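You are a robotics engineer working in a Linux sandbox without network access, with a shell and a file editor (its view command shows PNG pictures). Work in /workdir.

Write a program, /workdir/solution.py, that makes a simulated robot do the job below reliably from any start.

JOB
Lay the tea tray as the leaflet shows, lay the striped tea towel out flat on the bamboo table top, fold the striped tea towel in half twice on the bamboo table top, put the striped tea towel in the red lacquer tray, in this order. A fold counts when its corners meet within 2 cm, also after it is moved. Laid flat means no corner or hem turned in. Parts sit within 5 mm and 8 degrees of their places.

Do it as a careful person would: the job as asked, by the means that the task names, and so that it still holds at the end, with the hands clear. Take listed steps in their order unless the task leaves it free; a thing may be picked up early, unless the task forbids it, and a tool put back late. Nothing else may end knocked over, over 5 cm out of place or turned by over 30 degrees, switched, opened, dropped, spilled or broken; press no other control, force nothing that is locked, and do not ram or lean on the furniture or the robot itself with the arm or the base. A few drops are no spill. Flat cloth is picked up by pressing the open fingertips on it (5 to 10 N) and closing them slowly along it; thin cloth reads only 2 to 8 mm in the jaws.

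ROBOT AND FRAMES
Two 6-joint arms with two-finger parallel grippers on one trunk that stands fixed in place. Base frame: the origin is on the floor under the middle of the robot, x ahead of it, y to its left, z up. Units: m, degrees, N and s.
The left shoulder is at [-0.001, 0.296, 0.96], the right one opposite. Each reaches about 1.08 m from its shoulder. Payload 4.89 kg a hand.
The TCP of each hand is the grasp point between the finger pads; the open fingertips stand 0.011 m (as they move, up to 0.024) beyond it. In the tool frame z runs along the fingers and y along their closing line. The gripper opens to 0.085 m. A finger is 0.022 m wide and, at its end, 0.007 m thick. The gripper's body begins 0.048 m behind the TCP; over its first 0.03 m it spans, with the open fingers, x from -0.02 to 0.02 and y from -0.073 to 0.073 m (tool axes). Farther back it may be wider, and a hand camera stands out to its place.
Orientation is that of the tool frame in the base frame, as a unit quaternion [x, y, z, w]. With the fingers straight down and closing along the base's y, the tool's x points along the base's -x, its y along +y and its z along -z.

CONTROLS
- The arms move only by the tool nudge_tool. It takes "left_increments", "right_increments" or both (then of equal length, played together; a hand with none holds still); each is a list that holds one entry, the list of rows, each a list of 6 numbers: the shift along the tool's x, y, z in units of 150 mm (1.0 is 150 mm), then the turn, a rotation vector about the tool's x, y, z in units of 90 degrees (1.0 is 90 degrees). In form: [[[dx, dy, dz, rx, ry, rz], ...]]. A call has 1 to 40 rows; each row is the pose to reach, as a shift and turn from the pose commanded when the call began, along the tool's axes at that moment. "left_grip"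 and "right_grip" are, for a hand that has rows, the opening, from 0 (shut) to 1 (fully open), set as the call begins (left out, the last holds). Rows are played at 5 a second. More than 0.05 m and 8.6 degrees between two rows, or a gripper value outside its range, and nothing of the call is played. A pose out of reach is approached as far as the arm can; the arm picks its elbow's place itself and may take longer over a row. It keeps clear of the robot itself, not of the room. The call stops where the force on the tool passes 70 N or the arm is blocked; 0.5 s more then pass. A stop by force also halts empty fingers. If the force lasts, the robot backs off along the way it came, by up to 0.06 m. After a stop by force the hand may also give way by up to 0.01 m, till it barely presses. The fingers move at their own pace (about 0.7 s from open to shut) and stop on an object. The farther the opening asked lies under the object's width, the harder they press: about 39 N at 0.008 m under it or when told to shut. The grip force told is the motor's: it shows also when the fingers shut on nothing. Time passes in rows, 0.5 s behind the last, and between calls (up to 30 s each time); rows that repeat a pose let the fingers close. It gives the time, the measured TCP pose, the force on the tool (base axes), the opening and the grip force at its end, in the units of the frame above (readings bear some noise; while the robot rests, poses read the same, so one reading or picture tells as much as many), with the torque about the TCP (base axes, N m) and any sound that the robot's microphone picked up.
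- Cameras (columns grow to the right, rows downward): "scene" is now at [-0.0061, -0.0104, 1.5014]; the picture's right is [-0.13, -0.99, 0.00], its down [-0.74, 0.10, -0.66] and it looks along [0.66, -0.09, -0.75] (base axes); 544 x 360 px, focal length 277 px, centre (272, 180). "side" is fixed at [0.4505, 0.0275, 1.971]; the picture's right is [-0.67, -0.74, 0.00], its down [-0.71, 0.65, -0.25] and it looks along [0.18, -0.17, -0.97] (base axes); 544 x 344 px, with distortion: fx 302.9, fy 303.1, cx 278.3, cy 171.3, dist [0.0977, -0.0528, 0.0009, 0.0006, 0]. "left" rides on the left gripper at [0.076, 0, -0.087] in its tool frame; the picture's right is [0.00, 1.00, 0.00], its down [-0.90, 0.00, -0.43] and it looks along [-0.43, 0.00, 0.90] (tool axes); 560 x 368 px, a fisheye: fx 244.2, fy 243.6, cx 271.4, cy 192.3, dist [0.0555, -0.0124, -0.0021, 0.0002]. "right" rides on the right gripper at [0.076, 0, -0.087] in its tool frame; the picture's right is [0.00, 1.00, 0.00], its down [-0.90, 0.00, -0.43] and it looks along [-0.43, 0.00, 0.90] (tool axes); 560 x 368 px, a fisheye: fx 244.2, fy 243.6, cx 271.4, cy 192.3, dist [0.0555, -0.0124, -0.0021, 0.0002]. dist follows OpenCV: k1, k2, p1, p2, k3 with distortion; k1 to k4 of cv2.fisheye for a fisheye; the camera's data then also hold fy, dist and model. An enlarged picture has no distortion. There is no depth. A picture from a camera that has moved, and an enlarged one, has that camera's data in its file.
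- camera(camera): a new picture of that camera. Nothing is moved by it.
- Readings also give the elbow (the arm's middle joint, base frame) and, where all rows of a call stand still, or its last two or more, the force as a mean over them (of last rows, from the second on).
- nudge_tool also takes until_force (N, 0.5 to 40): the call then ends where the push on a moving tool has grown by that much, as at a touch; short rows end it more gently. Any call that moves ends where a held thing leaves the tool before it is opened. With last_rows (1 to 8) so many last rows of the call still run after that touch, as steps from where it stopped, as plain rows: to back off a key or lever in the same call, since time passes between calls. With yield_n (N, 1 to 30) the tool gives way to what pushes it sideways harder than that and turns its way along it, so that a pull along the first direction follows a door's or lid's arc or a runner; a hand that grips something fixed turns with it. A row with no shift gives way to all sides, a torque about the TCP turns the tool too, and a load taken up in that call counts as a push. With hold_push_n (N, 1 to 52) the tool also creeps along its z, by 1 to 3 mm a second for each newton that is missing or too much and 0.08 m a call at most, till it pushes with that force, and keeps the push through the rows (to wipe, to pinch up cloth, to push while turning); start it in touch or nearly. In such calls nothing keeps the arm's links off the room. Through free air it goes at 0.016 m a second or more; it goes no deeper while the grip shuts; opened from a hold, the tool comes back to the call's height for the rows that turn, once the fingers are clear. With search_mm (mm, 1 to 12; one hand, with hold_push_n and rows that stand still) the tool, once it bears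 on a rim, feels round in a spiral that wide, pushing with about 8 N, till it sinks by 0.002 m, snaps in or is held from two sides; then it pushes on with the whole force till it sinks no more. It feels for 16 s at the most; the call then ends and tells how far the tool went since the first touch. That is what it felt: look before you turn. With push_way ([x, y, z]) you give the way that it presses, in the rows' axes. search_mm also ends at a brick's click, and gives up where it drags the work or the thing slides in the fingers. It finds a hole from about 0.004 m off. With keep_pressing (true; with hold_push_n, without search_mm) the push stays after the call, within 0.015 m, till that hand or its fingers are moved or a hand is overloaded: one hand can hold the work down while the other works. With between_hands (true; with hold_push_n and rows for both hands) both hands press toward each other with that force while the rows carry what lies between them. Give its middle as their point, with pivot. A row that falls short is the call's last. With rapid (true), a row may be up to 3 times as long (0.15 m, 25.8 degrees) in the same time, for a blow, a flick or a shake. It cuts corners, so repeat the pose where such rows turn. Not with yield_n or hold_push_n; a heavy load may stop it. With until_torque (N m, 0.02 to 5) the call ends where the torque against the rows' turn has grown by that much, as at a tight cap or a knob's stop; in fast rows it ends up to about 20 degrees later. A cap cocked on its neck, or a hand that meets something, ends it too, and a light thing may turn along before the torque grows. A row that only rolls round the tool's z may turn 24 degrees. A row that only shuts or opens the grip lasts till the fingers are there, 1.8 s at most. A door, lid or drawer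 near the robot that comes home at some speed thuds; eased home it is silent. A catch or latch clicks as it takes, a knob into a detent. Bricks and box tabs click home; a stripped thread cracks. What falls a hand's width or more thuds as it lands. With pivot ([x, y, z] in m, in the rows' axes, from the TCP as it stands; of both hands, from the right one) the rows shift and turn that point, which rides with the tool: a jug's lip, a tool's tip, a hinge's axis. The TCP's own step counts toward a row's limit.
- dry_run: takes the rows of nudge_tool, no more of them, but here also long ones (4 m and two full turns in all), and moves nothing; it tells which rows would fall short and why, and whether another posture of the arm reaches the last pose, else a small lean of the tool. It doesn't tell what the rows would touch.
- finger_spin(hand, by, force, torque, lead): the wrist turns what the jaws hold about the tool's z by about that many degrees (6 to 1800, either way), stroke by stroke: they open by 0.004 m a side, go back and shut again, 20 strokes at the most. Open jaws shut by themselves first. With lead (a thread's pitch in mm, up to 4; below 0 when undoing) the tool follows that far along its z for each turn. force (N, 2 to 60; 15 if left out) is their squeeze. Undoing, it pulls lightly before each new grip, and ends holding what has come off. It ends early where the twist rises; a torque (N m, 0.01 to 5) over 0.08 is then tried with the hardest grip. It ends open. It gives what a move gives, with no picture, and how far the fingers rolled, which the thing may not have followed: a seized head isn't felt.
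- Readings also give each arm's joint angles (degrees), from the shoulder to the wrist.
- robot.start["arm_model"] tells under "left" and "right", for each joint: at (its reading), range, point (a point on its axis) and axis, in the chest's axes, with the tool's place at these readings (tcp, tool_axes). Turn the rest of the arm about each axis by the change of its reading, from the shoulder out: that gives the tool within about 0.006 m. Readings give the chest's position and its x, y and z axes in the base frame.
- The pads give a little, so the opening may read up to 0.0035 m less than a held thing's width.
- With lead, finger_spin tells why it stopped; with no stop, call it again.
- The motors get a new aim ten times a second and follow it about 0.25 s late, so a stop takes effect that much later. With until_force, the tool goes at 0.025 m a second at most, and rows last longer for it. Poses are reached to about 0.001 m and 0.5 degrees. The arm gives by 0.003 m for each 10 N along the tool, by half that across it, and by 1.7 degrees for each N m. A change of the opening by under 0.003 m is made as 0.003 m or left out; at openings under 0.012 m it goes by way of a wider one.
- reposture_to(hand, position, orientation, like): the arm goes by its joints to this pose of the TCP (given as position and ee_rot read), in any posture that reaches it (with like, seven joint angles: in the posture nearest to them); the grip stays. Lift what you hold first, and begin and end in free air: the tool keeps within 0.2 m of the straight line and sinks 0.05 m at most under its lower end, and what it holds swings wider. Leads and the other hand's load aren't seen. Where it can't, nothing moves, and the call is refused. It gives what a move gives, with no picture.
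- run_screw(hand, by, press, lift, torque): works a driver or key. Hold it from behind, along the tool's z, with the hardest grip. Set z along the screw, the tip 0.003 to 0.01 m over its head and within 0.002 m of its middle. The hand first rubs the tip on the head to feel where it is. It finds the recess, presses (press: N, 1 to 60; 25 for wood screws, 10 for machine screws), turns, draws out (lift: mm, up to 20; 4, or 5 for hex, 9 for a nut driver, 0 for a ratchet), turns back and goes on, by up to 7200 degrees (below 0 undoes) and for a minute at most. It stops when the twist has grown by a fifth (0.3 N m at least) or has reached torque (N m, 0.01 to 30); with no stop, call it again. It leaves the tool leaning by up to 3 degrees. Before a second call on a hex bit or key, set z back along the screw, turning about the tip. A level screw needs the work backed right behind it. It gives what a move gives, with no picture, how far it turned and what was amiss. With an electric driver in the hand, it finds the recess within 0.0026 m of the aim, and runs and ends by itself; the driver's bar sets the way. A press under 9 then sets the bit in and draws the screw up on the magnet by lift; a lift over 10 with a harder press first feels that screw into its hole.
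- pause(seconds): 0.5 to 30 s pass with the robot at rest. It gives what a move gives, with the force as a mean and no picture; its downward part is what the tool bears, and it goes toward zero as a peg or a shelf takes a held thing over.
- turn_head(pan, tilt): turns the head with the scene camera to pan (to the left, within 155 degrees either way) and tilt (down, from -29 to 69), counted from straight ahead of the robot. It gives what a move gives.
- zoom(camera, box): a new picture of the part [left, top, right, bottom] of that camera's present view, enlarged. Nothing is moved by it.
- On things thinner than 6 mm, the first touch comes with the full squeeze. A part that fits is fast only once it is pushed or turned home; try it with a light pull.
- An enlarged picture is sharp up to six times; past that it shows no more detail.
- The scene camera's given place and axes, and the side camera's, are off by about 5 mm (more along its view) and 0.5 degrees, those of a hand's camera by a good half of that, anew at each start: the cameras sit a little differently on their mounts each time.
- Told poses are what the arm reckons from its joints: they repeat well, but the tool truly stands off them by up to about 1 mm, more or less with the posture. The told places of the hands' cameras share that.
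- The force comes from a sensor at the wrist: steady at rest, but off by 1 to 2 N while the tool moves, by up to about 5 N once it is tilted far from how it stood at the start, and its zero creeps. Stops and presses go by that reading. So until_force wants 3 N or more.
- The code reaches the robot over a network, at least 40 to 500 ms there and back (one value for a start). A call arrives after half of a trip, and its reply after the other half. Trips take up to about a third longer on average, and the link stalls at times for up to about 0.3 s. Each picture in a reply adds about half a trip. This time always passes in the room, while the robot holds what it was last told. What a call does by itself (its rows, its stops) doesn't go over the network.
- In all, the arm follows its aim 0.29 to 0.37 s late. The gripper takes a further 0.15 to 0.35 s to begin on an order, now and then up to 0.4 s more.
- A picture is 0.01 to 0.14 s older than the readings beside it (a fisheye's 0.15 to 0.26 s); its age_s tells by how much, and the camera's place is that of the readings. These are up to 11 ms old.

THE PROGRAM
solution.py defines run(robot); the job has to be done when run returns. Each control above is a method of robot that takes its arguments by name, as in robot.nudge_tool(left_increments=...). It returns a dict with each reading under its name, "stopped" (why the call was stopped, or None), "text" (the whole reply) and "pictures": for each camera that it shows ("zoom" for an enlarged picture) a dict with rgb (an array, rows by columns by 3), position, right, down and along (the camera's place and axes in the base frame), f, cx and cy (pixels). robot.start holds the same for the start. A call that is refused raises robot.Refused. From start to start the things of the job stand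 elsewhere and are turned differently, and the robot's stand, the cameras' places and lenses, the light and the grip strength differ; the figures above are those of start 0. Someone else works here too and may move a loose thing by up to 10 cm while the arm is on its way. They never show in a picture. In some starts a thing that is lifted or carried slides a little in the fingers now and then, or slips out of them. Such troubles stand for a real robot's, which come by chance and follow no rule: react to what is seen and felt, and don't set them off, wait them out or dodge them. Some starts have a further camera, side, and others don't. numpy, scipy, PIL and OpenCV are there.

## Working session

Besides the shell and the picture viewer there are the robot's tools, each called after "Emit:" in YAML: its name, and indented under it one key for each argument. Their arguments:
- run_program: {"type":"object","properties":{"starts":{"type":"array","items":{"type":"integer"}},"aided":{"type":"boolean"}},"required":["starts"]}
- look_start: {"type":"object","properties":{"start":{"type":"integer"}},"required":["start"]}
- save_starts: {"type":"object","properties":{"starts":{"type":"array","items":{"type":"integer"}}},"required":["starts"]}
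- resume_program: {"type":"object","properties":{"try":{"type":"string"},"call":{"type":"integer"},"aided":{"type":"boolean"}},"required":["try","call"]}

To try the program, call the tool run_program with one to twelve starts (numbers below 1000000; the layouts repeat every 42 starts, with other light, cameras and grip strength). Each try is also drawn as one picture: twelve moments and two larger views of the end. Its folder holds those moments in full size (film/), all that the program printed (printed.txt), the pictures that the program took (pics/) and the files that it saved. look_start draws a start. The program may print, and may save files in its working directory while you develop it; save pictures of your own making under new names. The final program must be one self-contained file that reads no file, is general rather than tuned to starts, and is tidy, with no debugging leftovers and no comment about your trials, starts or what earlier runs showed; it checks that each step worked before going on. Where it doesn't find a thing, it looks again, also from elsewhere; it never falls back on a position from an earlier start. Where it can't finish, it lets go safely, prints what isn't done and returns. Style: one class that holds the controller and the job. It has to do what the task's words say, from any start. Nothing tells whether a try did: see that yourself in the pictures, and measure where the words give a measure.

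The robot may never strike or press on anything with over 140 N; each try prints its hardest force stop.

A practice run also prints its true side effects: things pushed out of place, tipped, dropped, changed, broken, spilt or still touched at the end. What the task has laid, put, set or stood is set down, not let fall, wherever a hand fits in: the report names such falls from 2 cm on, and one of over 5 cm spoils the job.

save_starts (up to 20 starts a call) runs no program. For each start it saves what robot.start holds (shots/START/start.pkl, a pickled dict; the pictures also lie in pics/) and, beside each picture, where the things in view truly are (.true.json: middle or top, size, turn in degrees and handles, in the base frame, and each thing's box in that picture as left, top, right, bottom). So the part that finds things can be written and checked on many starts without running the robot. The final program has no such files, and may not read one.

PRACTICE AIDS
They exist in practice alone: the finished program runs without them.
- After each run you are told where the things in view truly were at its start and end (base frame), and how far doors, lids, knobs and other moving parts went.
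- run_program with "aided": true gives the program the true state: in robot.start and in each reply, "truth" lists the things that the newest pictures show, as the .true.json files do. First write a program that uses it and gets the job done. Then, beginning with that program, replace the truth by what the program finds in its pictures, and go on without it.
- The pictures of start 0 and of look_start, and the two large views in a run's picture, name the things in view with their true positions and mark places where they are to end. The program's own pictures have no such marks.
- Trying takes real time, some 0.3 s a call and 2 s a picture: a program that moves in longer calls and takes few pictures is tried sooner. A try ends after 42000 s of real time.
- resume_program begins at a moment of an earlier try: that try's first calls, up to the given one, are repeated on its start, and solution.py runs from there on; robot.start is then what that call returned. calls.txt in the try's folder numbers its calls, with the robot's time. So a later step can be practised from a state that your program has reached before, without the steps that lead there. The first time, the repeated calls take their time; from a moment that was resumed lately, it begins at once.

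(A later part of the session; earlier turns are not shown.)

```bash
cd /workdir && cat src/00_head.py src/10_geom.py src/20_vision.py
```

```text
"""Lay the tea tray, then spread the tea towel, fold it twice and put it in the red tray."""
import cv2
import numpy as np
from scipy import ndimage, optimize
from scipy.spatial.transform import Rotation

X, Y, Z = np.eye(3)
HANDS = ("left", "right")
OTHER = {"left": "right", "right": "left"}
SIDE = {"left": 1, "right": -1}
OPEN = 0.085
JOINT_MARGIN = np.array([3, 3, 18, 3, 3, 3])
TABLE = 0.74
LINK_RADII = np.array([0.07, 0.063, 0.055, 0.05])
WALL_MARGIN = 0.012

# The tea set. The tray's axes: x along its length toward the cups, y to the left of that.
TRAY_HALF, TRAY_TOP, RECESS_FLOOR = np.array([0.1125, 0.07]), 0.023, 0.018
RECESSES = np.array([(-0.0565, 0.0), (0.0495, -0.026), (0.018, 0.0335), (0.0805, 0.0335)])
RECESS_RADII = (0.0268, 0.0165, 0.0165, 0.0165)
# ring: radius and height of the edge that a part is measured by; grip: width and height of the place
# where it is held; low: how far down on it the fingers come; play: the room it has in its seat.
PARTS = {
    "teapot": {"radius": 0.033, "height": 0.055, "ring": (0.0204, 0.055), "grip": (0.066, 0.030),
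               "low": 0.013, "play": 0.004},
    "lid": {"radius": 0.0245, "height": 0.028, "ring": (0.0248, 0.007), "grip": (0.0146, 0.025),
            "low": 0.015, "play": 0.002},
    "cup": {"radius": 0.025, "height": 0.033, "ring": (0.0252, 0.033), "grip": (0.049, 0.032),
            "low": 0.013, "play": 0.003},
}
# Spout and handle as chains of balls: distance from the pot's axis, height, radius.
SPOUT = np.array([(32, 24, 6.5), (47, 30, 5.2), (56, 50, 3.5)]) / 1000
HANDLE = np.array([(-30, 41, 3.7), (-46, 44, 3.7), (-54, 39, 3.7), (-55, 28, 3.7),
                   (-50, 21, 3.7), (-33, 18, 3.7)]) / 1000
LID_SEAT = 0.048
# The leaflet's order: each part with its recess and its height over the table.
PLACES = (("teapot", 0, RECESS_FLOOR), ("lid", 0, RECESS_FLOOR + LID_SEAT),
          ("cup", 1, RECESS_FLOOR), ("cup", 2, RECESS_FLOOR), ("cup", 3, RECESS_FLOOR))
MAP_STEP = 0.0025
TRAVEL = TABLE + 0.15
GRIP_PLAY = 0.015
HOVER = 0.018
LEFT_REST = np.array([0.5, 0.25, 1.05, 0, 0, 0])

# The towel: length and width, the opening that pinches it and how far inside a corner that is done.
TOWEL = np.array([0.355, 0.298])
PINCH, INSET = 0.042, 0.028
VIEW_STEP = 0.0015
RED_TRAY, RED_FLOOR, RED_RIM = np.array([0.245, 0.215]), 0.004, 0.018
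# Yaw and tilt of two hands that work close beside each other.
ABREAST = {"left": (-90, 20), "right": (90, 10)}


def vec(*parts):
    return np.hstack(parts).astype(float)


def norm(v):
    return np.linalg.norm(v, axis=-1)


def unit(v):
    return np.asarray(v, float) / max(norm(v), 1e-9)


def heading(v):
    return np.degrees(np.arctan2(v[1], v[0]))


def towards(degrees):
    return np.stack([np.cos(np.radians(degrees)), np.sin(np.radians(degrees))], -1)


def wrap(degrees, period=360.0):
    return (degrees + period / 2) % period - period / 2


def rot(axis, degrees):
    return cv2.Rodrigues(unit(axis) * np.radians(degrees))[0]


def rotvec(R):
    return Rotation.from_matrix(R).as_rotvec()


def pose(position, yaw=0.0, lean=(0.0, 0.0)):
    """A hand's pose: TCP, turn about the vertical, and the level way (degrees) the fingertips swing."""
    return vec(position, yaw, lean)


def axes(p):
    """The tool's axes at a pose."""
    swing = cv2.Rodrigues(np.radians([p[5], -p[4], 0.0]))[0]
    return swing @ rot(Z, p[3]) @ np.diag([-1.0, 1.0, -1.0])


def pose_of(position, R):
    lean = unit(R[:2, 2]) * np.degrees(np.arccos(np.clip(-R[2, 2], -1, 1)))
    turn = axes(pose(position, 0.0, lean)).T @ R
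    return pose(position, -heading(turn[:2, 0]), lean)


def arm_chain(model, chest):
    """The moving joints of an arm, in the base frame."""
    keep = [i for i, a in enumerate(model["axis"]) if norm(a) > 0.5]
    return {"keep": keep, "at": np.array(model["at"])[keep], "range": np.array(model["range"])[keep],
            "point": np.array(model["point"])[keep] + chest, "axis": [unit(model["axis"][i]) for i in keep],
            "tcp": np.array(model["tcp"]) + chest, "axes": np.array(model["tool_axes"]).T}


def forward(arm, joints):
    """TCP, tool axes, joint points and joint axes of an arm."""
    R, t, points, ways = np.eye(3), np.zeros(3), [], []
    for p, a, angle in zip(arm["point"], arm["axis"], np.radians(joints - arm["at"])):
        points.append(R @ p + t)
        ways.append(R @ a)
        turn = cv2.Rodrigues(a * angle)[0]
        t, R = t + R @ (p - turn @ p), R @ turn
    return R @ arm["tcp"] + t, R @ arm["axes"], np.array(points), np.array(ways)


def inverse(arm, p, joints):
    """Joint angles for a pose, well inside their ranges and near the given ones, or None."""
    R, low, high = axes(p), arm["range"][:, 0] + JOINT_MARGIN, arm["range"][:, 1] - 3
    for _ in range(30):
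        tcp, now, points, ways = forward(arm, joints)
        error = vec(p[:3] - tcp, 0.3 * cv2.Rodrigues(R @ now.T)[0].ravel())
        if norm(error) < 5e-4:
            return joints
        J = np.vstack([np.cross(ways, tcp - points).T, 0.3 * ways.T])
        step = np.degrees(np.linalg.solve(J.T @ J + 1e-4 * np.eye(6), J.T @ error))
        joints = np.clip(joints + step * min(1, 30 / np.abs(step).max()), low, high)
    return None


def fingertip(opening):
    """How far the fingertips stand beyond the TCP."""
    return np.sqrt(0.055 ** 2 - (opening / 2 - 0.006) ** 2) - 0.030


def tip_pose(spot, yaw, lean, opening):
    """The pose at which the fingertips have their lowest edge at a spot."""
    p = pose(spot, yaw, lean)
    R = axes(p)
    p[:3] += np.abs(R[2, :2]) @ (0.011, opening / 2 + 0.007) * Z - fingertip(opening) * R[:, 2]
    return p


def laying_track(end, way, length, drag):
    """Fingertip places that lay hanging cloth out behind them, so that its hem trails from the first touch."""
    share = np.array([0, 0.1, 0.25, 0.45, 0.65, 0.85, 1])
    height = np.array([1.02, 0.95, 0.83, 0.62, 0.36, 0.1, 0]) * length
    return end + np.outer((share - 1) * (length + drag), way) + np.outer(height, Z)


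def finger_sections(opening):
    """Cross-sections (z, half width, inner y, outer y) of a finger, from its tip back."""
    tip, y = fingertip(opening), opening / 2
    return [(tip, 0.011, y, y + 0.007), (tip - 0.037, 0.0135, y, y + 0.017),
            (tip - 0.05, 0.018, y, y + 0.03), (-0.078, 0.02, 0.035, 0.073)]


def hand_hull(opening):
    """Points on the outside of the gripper and its camera, in the tool's axes."""
    sections = np.array(finger_sections(opening))
    sections = np.vstack([np.linspace(a, b, 4) for a, b in zip(sections, sections[1:])])
    fingers = [(a * x, side * y, z) for z, x, *ys in sections for y in ys for a in (-1, 0, 1) for side in (-1, 1)]
    body = [(*0.04 * towards(a), z) for a in range(0, 360, 45) for z in (-0.08, -0.12)]
    camera = [(0.076 + x, y, -0.095 + z) for x in (-0.02, 0.03) for y in (-0.025, 0, 0.025) for z in (-0.025, 0.02)]
    return np.array(fingers + body + camera)


def arm_balls(arm, joints):
    """The forearm and the wrist as balls: rows of x, y, z and radius."""
    tcp, R, points, _ = forward(arm, joints)
    chain = [*points[2:5], tcp - 0.242 * R[:, 2], tcp - 0.12 * R[:, 2]]
    balls = np.vstack([np.linspace(a + 0.02 * unit(a - b), b, 10) for a, b in zip(chain, chain[1:])])
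    return np.c_[balls, np.full(len(balls), 0.05)]


def project(pic, points):
    """Pixels at which a picture shows points of the base frame."""
    d = np.asarray(points, float) - pic["position"]
    x, y, z = d @ pic["right"], d @ pic["down"], d @ pic["along"]
    if pic.get("model") == "fisheye":
        r = np.maximum(np.hypot(x, y), 1e-9)
        t = np.minimum(np.arctan2(r, z), 1.5)
        scale = t * (1 + sum(k * t ** (2 * i + 2) for i, k in enumerate(pic["dist"]))) / r
    else:
        scale = 1 / np.maximum(z, 1e-3)
    return np.stack([pic["cx"] + pic["f"] * x * scale,
                     pic["cy"] + pic.get("fy", pic["f"]) * y * scale], -1) - 0.5


def finger_blocks(opening):
    """The fingers and the palm as convex blocks of points, in the tool's axes."""
    sections = finger_sections(opening)
    blocks = [[(a * (x + 0.001), side * y, z + 0.002) for z, x, y0, y1 in pair
               for a in (-1, 1) for y in (y0 - 0.003, y1 + 0.004)]
              for side in (-1, 1) for pair in zip(sections, sections[1:])]
    blocks.append([(x, y, z) for x in (-0.032, 0.034) for y in (-0.04, 0.04) for z in (-0.056, -0.08)])
    return np.array(blocks)


def unhidden(pic, blocks):
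    """Mask of the pixels that show the room and not one of the convex blocks."""
    mask = np.ones(pic["rgb"].shape[:2], np.uint8)
    if pic.get("model") == "fisheye":
        mask = cv2.circle(mask * 0, (int(pic["cx"]), int(pic["cy"])), int(1.08 * pic["f"]), 1, -1)
    for block in blocks:
        pixels = np.clip(project(pic, block), -1e4, 1e4)
        cv2.fillConvexPoly(mask, cv2.convexHull(pixels.astype(np.int32)), 0)
    return mask


def wood_colour(rgb, mask):
    """The bamboo's colour in a picture: the reference for all other colours in it."""
    c = rgb[::3, ::3][mask[::3, ::3] > 0].astype(np.float32) + 1
    r, g, b = c.T
    wood = (r > 70) & (g / r > 0.6) & (g / r < 0.95) & (b / g < 0.8)
    return np.median(c[wood] if wood.sum() > 50 else c, axis=0)


def sample(pic, points):
    """Colours (as multiples of the bamboo's) at a 2-D array of points, and which of them are in view."""
    uv = np.clip(project(pic, points), -1e4, 1e4).astype(np.float32)
    seen = cv2.remap(pic["mask"], uv, None, cv2.INTER_NEAREST) > 0
    return cv2.remap(pic["tone"], uv, None, cv2.INTER_LINEAR, borderMode=cv2.BORDER_REPLICATE), seen


def grid(centre, half, step, z):
    """A level grid of points; its first index runs along x, its second along y."""
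    hx, hy = (np.round(np.broadcast_to(half, 2) / step)).astype(int)
    x, y = np.mgrid[-hx:hx + 1, -hy:hy + 1] * step
    return np.stack([x + centre[0], y + centre[1], np.full(x.shape, z)], -1)


def remounted(pic, mount):
    """The picture with its camera shifted (m) and turned (rad) in the camera's own axes."""
    C = np.stack([pic["right"], pic["down"], pic["along"]], 1)
    right, below, along = (C @ cv2.Rodrigues(mount[3:])[0]).T
    return {**pic, "position": pic["position"] + C @ mount[:3], "right": right, "down": below, "along": along}


def hues(tone):
    """How much greener than red, and how much bluer than green, a colour is than the bamboo."""
    light = np.log(tone + 0.02)
    return light[..., 1] - light[..., 0], light[..., 2] - light[..., 1]


def clay_share(tone):
    green, blue = hues(tone)
    return np.clip((0.5 * blue - green) / 0.22, 0, 1)


def materials(tone):
    green, blue = hues(tone)
    return {"wood": (np.abs(green) < 0.09) & (blue + green < 0.22) & (blue < 0.16),
            "pale": (green > 0.09) & (green < 0.3) & (blue + green > 0.26),
            "teal": (green > 0.31) & (blue > 0.2),
            "clay": (0.5 * blue - green > 0.12) & (green < -0.04),
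            "red": green < -0.2}


def disc(radius):
    n = int(np.ceil(radius))
    return (np.hypot(*np.mgrid[-n:n + 1, -n:n + 1]) <= radius).astype(np.uint8)


def grown(mask, radius):
    change = cv2.dilate if radius > 0 else cv2.erode
    return change(mask.astype(np.uint8), disc(abs(radius))) > 0


def largest(mask, weight=None):
    """The connected part of a mask with the most pixels, or the most weight."""
    labels, count = ndimage.label(mask)
    sums = np.bincount(labels[mask if weight is None else mask & weight], minlength=count + 1)
    return (labels == sums.argmax()) & mask


def round_spots(mask, points, radius, least, allowed=True):
    """Middles of the round patches of that radius in a mask, the clearest first."""
    step = points[1, 0, 0] - points[0, 0, 0]
    kernels = [disc(r / step).astype(np.float32) for r in (0.9 * radius, radius + 0.004, radius + 0.011)]
    inner, near, far = (cv2.filter2D(mask.astype(np.float32), -1, k) for k in kernels)
    score = (inner / kernels[0].sum() - 0.8 * (far - near) / (kernels[2].sum() - kernels[1].sum())) * allowed
    spots = []
    while score.max() > least:
        spots.append(points.reshape(-1, 3)[score.argmax()])
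        score[norm(points - spots[-1]) < 1.7 * radius] = 0
    return spots


def fit_ring(pic, guess, radius, shade, reach=0.012):
    """Finds a level ring across which shade(colour) rises outward: its middle and its radius, or None."""
    step = 0.0005
    points = grid(guess, radius + reach + 0.003, step, guess[2])
    tone, seen = sample(pic, points)
    slopes = np.array(np.gradient(cv2.GaussianBlur(shade(tone), (0, 0), 1.2))) * seen
    slopes /= np.hypot(*slopes) + np.percentile(np.hypot(*slopes), 90) + 1e-6
    n = int(radius / step) + 5
    way = np.mgrid[-n:n + 1, -n:n + 1] * step / radius
    band = np.exp(-((np.hypot(*way) - 1) * radius / 0.0008) ** 2)
    votes = sum(cv2.filter2D(s, -1, w * band) for s, w in zip(slopes, way))
    centre = points.reshape(-1, 3)[np.argmax(np.where(norm(points - guess) < reach, votes, -np.inf))]

    rays, radii = towards(np.arange(0, 360, 3)), radius + np.arange(-0.003, 0.003, 0.0001)
    tone, seen = sample(pic, centre + radii[:, None] * np.c_[rays, np.zeros(len(rays))][:, None])
    rise = ndimage.gaussian_filter(shade(tone), (0.7, 3), order=(0, 1), mode=("wrap", "nearest"))
    usable = seen.all(1) & (rise.max(1) > 0.25 * np.percentile(rise.max(1), 80))
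    if usable.mean() < 0.35:
        return None
    A, found = np.c_[rays, np.ones(len(rays))][usable], radii[rise.argmax(1)][usable]
    fit = vec(0, 0, np.median(found))
    for width in (0.001, 0.0006, 0.0004, 0.0003, 0.0003):
        weight = 1 / (1 + ((found - A @ fit) / width) ** 2)
        fit = np.linalg.lstsq(A * weight[:, None], found * weight, rcond=None)[0]
    if np.sum(np.abs(found - A @ fit) < 0.0005) < max(0.3 * len(rays), 0.55 * seen.all(1).sum()):
        return None
    return centre + vec(fit[:2], 0), fit[2]
```

```bash
cd /workdir && cat src/25_teavision.py src/30_clothvision.py
```

```text
def find_table(pic):
    """The x of the table's front edge and the y of its right edge, which stands at the wall."""
    points = grid((0.65, -0.25), (0.45, 0.65), 0.002, TABLE)
    tone, seen = sample(pic, points)
    wood = materials(tone)["wood"] & seen
    top = largest(grown(grown(wood, -12), 12))
    edges = []
    for axis in (0, 1):
        border = top & np.roll(seen & ~top, 1, axis) & np.roll(seen & ~wood, 6, axis)
        votes = ndimage.gaussian_filter1d(border.sum(1 - axis).astype(float), 1.5)
        edges.append(points[0, 0, axis] + (votes.argmax() - 0.5) * 0.002 if votes.max() > 12 else None)
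    return edges


def on_tray(tray, local, height):
    """Base-frame places of points given in the axes of the tea tray (x, y, heading)."""
    flat = tray[:2] + np.atleast_2d(local) @ rot(Z, tray[2])[:2, :2].T
    return np.c_[flat, np.full(len(flat), TABLE + height)]


def place_of(tray, slot):
    _, recess, height = PLACES[slot]
    return on_tray(tray, RECESSES[recess], height)[0]


def raised(pic, foot, height):
    """Where a part stands that is seen at a foot on the table, if in truth it stands that much higher."""
    eye = pic["position"]
    return vec(foot[:2] + (eye - foot)[:2] * height / (eye[2] - TABLE - 0.03), TABLE + height)


def find_tea_tray(pic, parts=(), was=None):
    """The tea tray's rough place (x, y, heading), by the pattern of its recesses and of the parts in them."""
    points = grid((0.7, -0.25), (0.35, 0.55), 0.002, TABLE + TRAY_TOP)
    tone, seen = sample(pic, points)
    dark = seen & (tone[..., 0] < 0.72 * cv2.morphologyEx(tone[..., 0], cv2.MORPH_CLOSE, disc(17)))
    large, small = (np.reshape(round_spots(dark, points, RECESS_RADII[cups], 0.6) + [
        raised(pic, foot, RECESS_FLOOR) for kind, foot in parts if (kind == "cup") == cups], (-1, 3))[:, :2]
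        for cups in (0, 1))
    best = (0.03, None)
    for angle in range(-180, 180) if was is None else was[2] + np.arange(-50, 51):
        middles = [s - p for s, p in zip((large, small, small, small), RECESSES @ rot(Z, angle)[:2, :2].T)]
        for middle in np.vstack(middles[:2]):
            hits = np.array([m[norm(m - middle).argmin()] for m in middles if len(m)])
            hits = hits[norm(hits - middle) < 0.011]
            if len(hits) == 4 or len(hits) == 3 and was is not None and norm(middle - was[:2]) < 0.12:
                cost = norm(hits - hits.mean(0)).sum() + 0.02 * (4 - len(hits))
                best = min(best, (cost, vec(hits.mean(0), angle)), key=lambda b: b[0])
    return best[1]


def fit_tray(tray, marks):
    """The tray's place that best fits some measured middles, given by the numbers of their recesses."""
    def misses(v):
        return np.ravel([(on_tray(v, RECESSES[i], 0)[0] - mark)[:2] for i, mark in marks.items()])

    return optimize.least_squares(misses, tray, x_scale=(0.001, 0.001, 1)).x


def tray_shift(tray, other):
    return norm(on_tray(tray, RECESSES, 0) - on_tray(other, RECESSES, 0)).max()


def find_recesses(pic, tray, reach=0.012):
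    """The middles of those recesses that lie open in a picture, by their numbers."""
    rings = [fit_ring(pic, p, r, lambda tone: np.log(tone[..., 0] + 0.3), reach)
             for p, r in zip(on_tray(tray, RECESSES, TRAY_TOP), RECESS_RADII)]
    return {i: ring[0] for i, ring in enumerate(rings) if ring and abs(ring[1] - RECESS_RADII[i]) < 0.0015}


def fit_mount(pics, tray):
    """How a hand's camera sits on its mount, and the tray's place, from several views of the recesses."""
    views = [(pic, i, project(pic, p)) for pic in pics for i, p in find_recesses(pic, tray).items()]
    if len(views) < 3 * len(pics):
        return None

    def misses(v):
        places = on_tray(tray + v[6:], RECESSES, TRAY_TOP)
        angles = [(project(remounted(pic, v[:6]), places[i]) - pixel) / pic["f"] for pic, i, pixel in views]
        return vec(np.ravel(angles) / 0.001, v[:3] / 0.004, v[3:6] / 0.005)

    fit = optimize.least_squares(misses, np.zeros(9), loss="soft_l1", x_scale=vec(np.full(8, 0.003), 1))
    return (fit.x[:6], tray + fit.x[6:]) if np.abs(fit.fun).max() < 8 else None


def find_parts(pic, area):
    """Rough places of the tea things within an area (front, back, right, left): (kind, foot)."""
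    def view(height):
        points = grid((np.mean(area[:2]), np.mean(area[2:])), np.diff(area)[::2] / 2 + 0.05, 0.002, TABLE + height)
        tone, seen = sample(pic, points)
        x, y = points[..., 0], points[..., 1]
        inside = (x > area[0] + 0.005) & (x < area[1]) & (y > area[2] + 0.012) & (y < area[3])
        return points, {k: m & seen for k, m in materials(tone).items()}, inside & grown(seen, -8)

    points, made, inside = view(0.033)
    cups = round_spots(made["pale"] & ~grown(made["teal"], 1), points, 0.025, 0.55, inside)
    lacquer = grown(grown(made["red"], -20), 32)
    pots = round_spots(made["clay"] & ~lacquer, points, 0.034, 0.62, inside)
    points, made, inside = view(0.011)
    lids = round_spots(made["clay"] & ~lacquer, points, 0.0245, 0.55, inside)
    depth = [np.percentile(sample(pic, grid(p, 0.016, 0.002, TABLE + 0.055))[0][..., 0], 30) for p in pots]
    pots = [pots[i] for i in np.argsort(depth)[:1]]
    lids = [p for p in lids if all(norm(p[:2] - q[:2]) > 0.045 for q in pots)]
    return [(kind, vec(p[:2], TABLE)) for kind, spots in (("teapot", pots), ("lid", lids), ("cup", cups)) for p in spots]


def find_knob(pic, foot, reach):
    """The exact place of the lid's foot, by the round edges of its knob, or None."""
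    step, top = 0.0004, foot + 0.0265 * Z
    points = grid(top, 0.026, step, top[2])
    tone, seen = sample(pic, points)
    gx, gy = np.gradient(cv2.GaussianBlur(np.log(tone.sum(-1)), (0, 0), 1.0))
    edges = ((gx + 1j * gy) * grown(seen, -2)) ** 2
    edges /= np.abs(edges) + np.percentile(np.abs(edges), 85) + 1e-12
    x, y = np.mgrid[-25:26, -25:26] * step
    band = np.abs(np.hypot(x, y) - 0.0062) < 0.0017
    kernel = band * np.exp(2j * np.arctan2(y, x)) / band.sum()
    votes = cv2.filter2D(edges.real, -1, kernel.real) + cv2.filter2D(edges.imag, -1, kernel.imag)
    votes *= norm(points - top) < reach
    return vec(points.reshape(-1, 3)[votes.argmax(), :2], foot[2]) if votes.max() > 0.28 else None


def measure_part(pic, kind, foot, reach=0.012, held=False):
    """The exact place of a part's foot; the height of a held part follows from how large it looks."""
    if kind == "lid" and foot[2] > TABLE + LID_SEAT:
        return find_knob(pic, foot, reach)
    radius, height = PARTS[kind]["ring"]
    shade = {"teapot": lambda tone: np.log(tone[..., 0] + 0.1), "lid": lambda tone: -clay_share(tone),
             "cup": lambda tone: -np.log(tone[..., 2] + 0.1) - hues(tone)[0]}[kind]
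    ring = fit_ring(pic, foot + height * Z, radius, shade, reach)
    if ring is None or abs(ring[1] - radius) > 0.0025:
        return None
    scale = radius / ring[1] if held else 1.0
    return pic["position"] + (ring[0] - pic["position"]) * scale - height * Z


def teapot_limbs(foot, spout):
    """Spout and handle as balls (middle, radius), for a spout that points to that heading."""
    balls = np.vstack([np.linspace(a, b, 6) for limb in (SPOUT, HANDLE) for a, b in zip(limb, limb[1:])])
    return [(foot + vec(towards(spout) * out, up), radius) for out, up, radius in balls]


def find_spout(pics, foot):
    """The heading of the teapot's spout, and by how much (mm2) it fits better than the opposite one."""
    step, headings = 0.0007, np.arange(-180, 180, 1.5)
    points = grid(foot, 0.095, step, foot[2] + 0.03)
    body = [(foot + h * Z, np.interp(h, (0.006, 0.017, 0.038, 0.052), (0.023, 0.034, 0.034, 0.024)))
            for h in np.arange(0, 0.056, 0.003)]

    def outline(eye, balls):
        mask = np.zeros(points.shape[:2], np.uint8)
        for middle, radius in balls:
            scale = (eye[2] - points[0, 0, 2]) / (eye[2] - middle[2])
            i, j, _ = (eye + (middle - eye) * scale - points[0, 0]) / step * 16
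            cv2.circle(mask, (int(j), int(i)), int(radius * scale / step * 16), 1, -1, shift=4)
        return mask > 0

    scores = np.zeros(len(headings))
    for pic in pics:
        tone, seen = sample(pic, points)
        gain = (2 * clay_share(tone) - 0.8) * (seen & ~outline(pic["position"], body))
        scores += [gain[outline(pic["position"], teapot_limbs(foot, a))].sum() for a in headings]
    scores = ndimage.gaussian_filter1d(scores, 1, mode="wrap") * (1000 * step) ** 2
    best = headings[scores.argmax()]
    return best, scores.max() - scores[np.abs(wrap(headings - best)) > 90].max()


def find_leaflet(pic, behind):
    """The x at which the leaflet begins, seen in a picture that shows the table beyond x = behind."""
    points = grid((behind + 0.1, pic["position"][1]), (0.1, 0.4), 0.002, TABLE)
    tone, seen = sample(pic, points)
    made = materials(tone)
    paper = grown(grown(made["pale"] & seen & ~grown(made["teal"], 8), -2), 2)
    paper &= np.maximum.accumulate(made["wood"] & seen, axis=0)
    return points[paper.sum(1) > 8, 0, 0].min(initial=behind + 0.08)


def map_points():
    return grid((0.7, -0.15), (0.5, 0.7), MAP_STEP, TABLE)


def map_height(heights, points):
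    """What a height map holds at some points."""
    cells = np.round((points[..., :2] - (0.2, -0.85)) / MAP_STEP).astype(int)
    return heights[tuple(np.moveaxis(np.clip(cells, 0, np.array(heights.shape) - 1), -1, 0))]


def widened(heights, by):
    return cv2.dilate(heights, disc(by / MAP_STEP))


def hold_pose(kind, foot, yaw, tilt, higher=0.0):
    """The pose of a hand that holds a part, tilted about the line between its pads."""
    width, height = PARTS[kind]["grip"]
    p = pose(foot + height * Z, yaw, towards(yaw) * tilt)
    across, upright = np.abs(towards(90 - tilt))
    beyond = (height - PARTS[kind]["low"] - higher - 0.011 * across) / upright
    return p + vec(axes(p)[:, 2] * (beyond - fingertip(width)), 0, 0, 0)


def towel_view(pic, centre, half, front):
    """The table from above: its points, and which of them are towel, teal cloth, and in view."""
    points = grid(centre, half, VIEW_STEP, TABLE + 0.002)
    tone, seen = sample(pic, points)
    made = materials(tone)
    teal = grown(grown(made["teal"] & seen & (tone[..., 0] < 0.75), -1), 1)
    green, blue = hues(tone)
    other = (green > 0.08) & (blue > 0.19) & (blue + green > 0.29) & seen & (points[..., 0] > front)
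    cloth = grown(grown(teal | other & grown(teal, 11), 2), -2)
    cloth = grown(grown(ndimage.binary_fill_holes(cloth), -1), 1)
    return {"points": points, "towel": largest(cloth, teal), "teal": teal, "seen": seen}


def outline(view):
    """The towel's outline in even steps, anticlockwise, and where it is the towel's own edge."""
    contours, _ = cv2.findContours(view["towel"].astype(np.uint8), cv2.RETR_EXTERNAL, cv2.CHAIN_APPROX_NONE)
    if not contours or len(contours[0]) < 60:
        return np.zeros((0, 2)), np.zeros(0, bool)
    j, i = contours[0][:, 0].T
    line = ndimage.gaussian_filter1d(view["points"][i, j, :2], 1.0, axis=0, mode="wrap")
    own = ndimage.binary_erosion(view["seen"], iterations=3)[i, j]
    along = vec(0, np.cumsum(norm(np.diff(line, axis=0))))
    even = np.arange(0, along[-1], VIEW_STEP)
    return np.stack([np.interp(even, along, c) for c in line.T], 1), np.interp(even, along, own) > 0.5


def stripe_heading(view, centre, radius):
    """Which way the stripes run about a point, and how well (0 to 1) they agree on it."""
    inside = grown(view["towel"], -3) & (norm(view["points"][..., :2] - centre[:2]) < radius)
    gx, gy = np.gradient(cv2.GaussianBlur(view["teal"].astype(np.float32), (0, 0), 1.5))
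    across = ((gx + 1j * gy) ** 2)[inside]
    return np.angle(across.sum(), deg=True) / 2 + 90, abs(across.sum()) / (np.abs(across).sum() + 0.1)


def find_tips(view):
    """The points of the outline as (tip, inward way, flaw); a true corner lying flat has a flaw under 1."""
    line, own = outline(view)
    before, after = (np.roll(line, k, axis=0) - line for k in (14, -14))
    angles = (heading(before.T) - heading(after.T)) % 360
    tips = []
    for i in np.flatnonzero((angles < 135) & (angles == ndimage.minimum_filter1d(angles, 21, mode="wrap"))):
        arms = [(i + side * np.arange(3, 26)) % len(line) for side in (-1, 1)]
        if not own[i] or own[np.hstack(arms)].mean() < 0.7:
            continue
        fits = [np.polyfit(np.arange(23), line[arm], 1) for arm in arms]
        (a, p), (b, q) = [(unit(slope), start) for slope, start in fits]
        bent = max(norm(np.c_[np.arange(23), np.ones(23)] @ fit - line[arm]).max() for fit, arm in zip(fits, arms))
        meeting = p + a * np.linalg.lstsq(np.c_[a, -b], q - p, rcond=None)[0][0]
        blunt, inward = norm(meeting - line[i]), unit(a + b)
        stripes, _ = stripe_heading(view, line[i] + 0.035 * inward, 0.035)
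        askew = abs(wrap(stripes - heading(inward) - 45, 90))
        flaws = (abs((heading(a) - heading(b)) % 360 - 90) / 20, bent / 0.003, blunt / 0.008, askew / 20)
        tips.append((meeting if blunt < 0.006 else line[i], inward, norm(flaws)))
    return tips


def end_of(view, line, way):
    """The towel's outermost point in some way, and the way from there into the cloth."""
    tip = line[np.argmax(line @ way)]
    cloth = view["points"][view["towel"]][:, :2]
    return tip, unit(cloth[norm(cloth - tip) < 0.05].mean(0) - tip)


def lies_open(view):
    """Whether most of the towel is spread, with its stripes running across the table's depth."""
    cloth = view["points"][view["towel"]]
    return (len(cloth) * VIEW_STEP ** 2 > 0.65 * TOWEL.prod()
            and abs(wrap(stripe_heading(view, cloth.mean(0), 0.12)[0] - 90, 180)) < 30)


def edge_ends(view, way):
    """For each hand, its corner of the edge that faces that way: (tip, way along the hem, way inward, flaw)."""
    (line, _), tips, ends = outline(view), find_tips(view), {}
    turn = wrap(stripe_heading(view, line.mean(0), 0.12)[0] - 90, 180)
    for hand in HANDS:
        outward = towards(heading(way + SIDE[hand] * Y) + turn)
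        end = line[np.argmax(line @ outward)]
        near = [t for t in tips if norm(t[0] - end) < 0.02 and t[1] @ outward < -0.9]
        tip, inward, flaw = min(near + [(end, -outward, 3.0)], key=lambda t: t[2])
        ends[hand] = (tip, *towards(heading(inward) + 45 * SIDE[hand] * way[0] * np.array([1, -1])), flaw)
    return ends


def edge_flaw(ends):
    left, right = ends["left"], ends["right"]
    return left[3] + right[3] + abs(norm(left[0] - right[0]) - TOWEL[1]) / 0.02


def fit_sheet(view):
    """The four corners of the towel as it lies (near right, far right, far left, near left), and the
    largest distance between its outline and the straight sides."""
    line, own = outline(view)
    if len(line) == 0 or own.mean() < 0.9:
        return None
    box = cv2.boxPoints(cv2.minAreaRect(line.astype(np.float32))).astype(float)
    corners = box[np.argsort(heading((box - box.mean(0)).T))]
    for _ in range(2):
        sides = []
        nearest = side_distances(line, corners).argmin(0)
        for k in range(4):
            if np.sum(nearest == k) < 10:
                return None
            sides.append(cv2.fitLine(1000 * line[nearest == k], cv2.DIST_HUBER, 0, 0.01, 0.001).reshape(2, 2))
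        corners = np.array([p + a * np.linalg.lstsq(np.c_[a, -b], q - p, rcond=None)[0][0]
                            for (a, p), (b, q) in zip(np.roll(sides, 1, axis=0), sides)]) / 1000
    return corners, max(side_distances(line, corners).min(0).max(), norm(line - corners[:, None]).min(1).max())


def lies_as(view, size, tolerance):
    """The towel's corners if it covers a neat rectangle of that size (along x, along y), else None."""
    corners, uneven = fit_sheet(view) or (np.zeros((4, 2)), np.inf)
    sides = norm(np.roll(corners, -1, axis=0) - corners)
    return corners if uneven < 0.009 and np.abs(sides - np.tile(size, 2)).max() < tolerance else None


def side_distances(points, corners):
    sides = (np.roll(corners, -1, axis=0) - corners)[:, None]
    offsets = points - corners[:, None]
    share = np.clip((offsets * sides).sum(-1) / (sides ** 2).sum(-1), 0, 1)
    return norm(offsets - share[..., None] * sides)


def find_red_tray(pic, centre):
    """The red tray's middle and the heading of its length, or None."""
    points = grid(centre, 0.35, VIEW_STEP, TABLE + RED_RIM)
    tone, seen = sample(pic, points)
    red = largest(grown(grown(grown(materials(tone)["red"] & seen, 3), -6), 3))
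    if red.sum() < 0.5 * RED_TRAY.prod() / VIEW_STEP ** 2:
        return None
    middle, size, angle = cv2.minAreaRect(points[red][:, :2].astype(np.float32))
    if np.abs(np.sort(size)[::-1] - RED_TRAY).max() > 0.015:
        return None
    return np.array(middle), wrap(angle + 90 * (size[0] < size[1]), 180)
```

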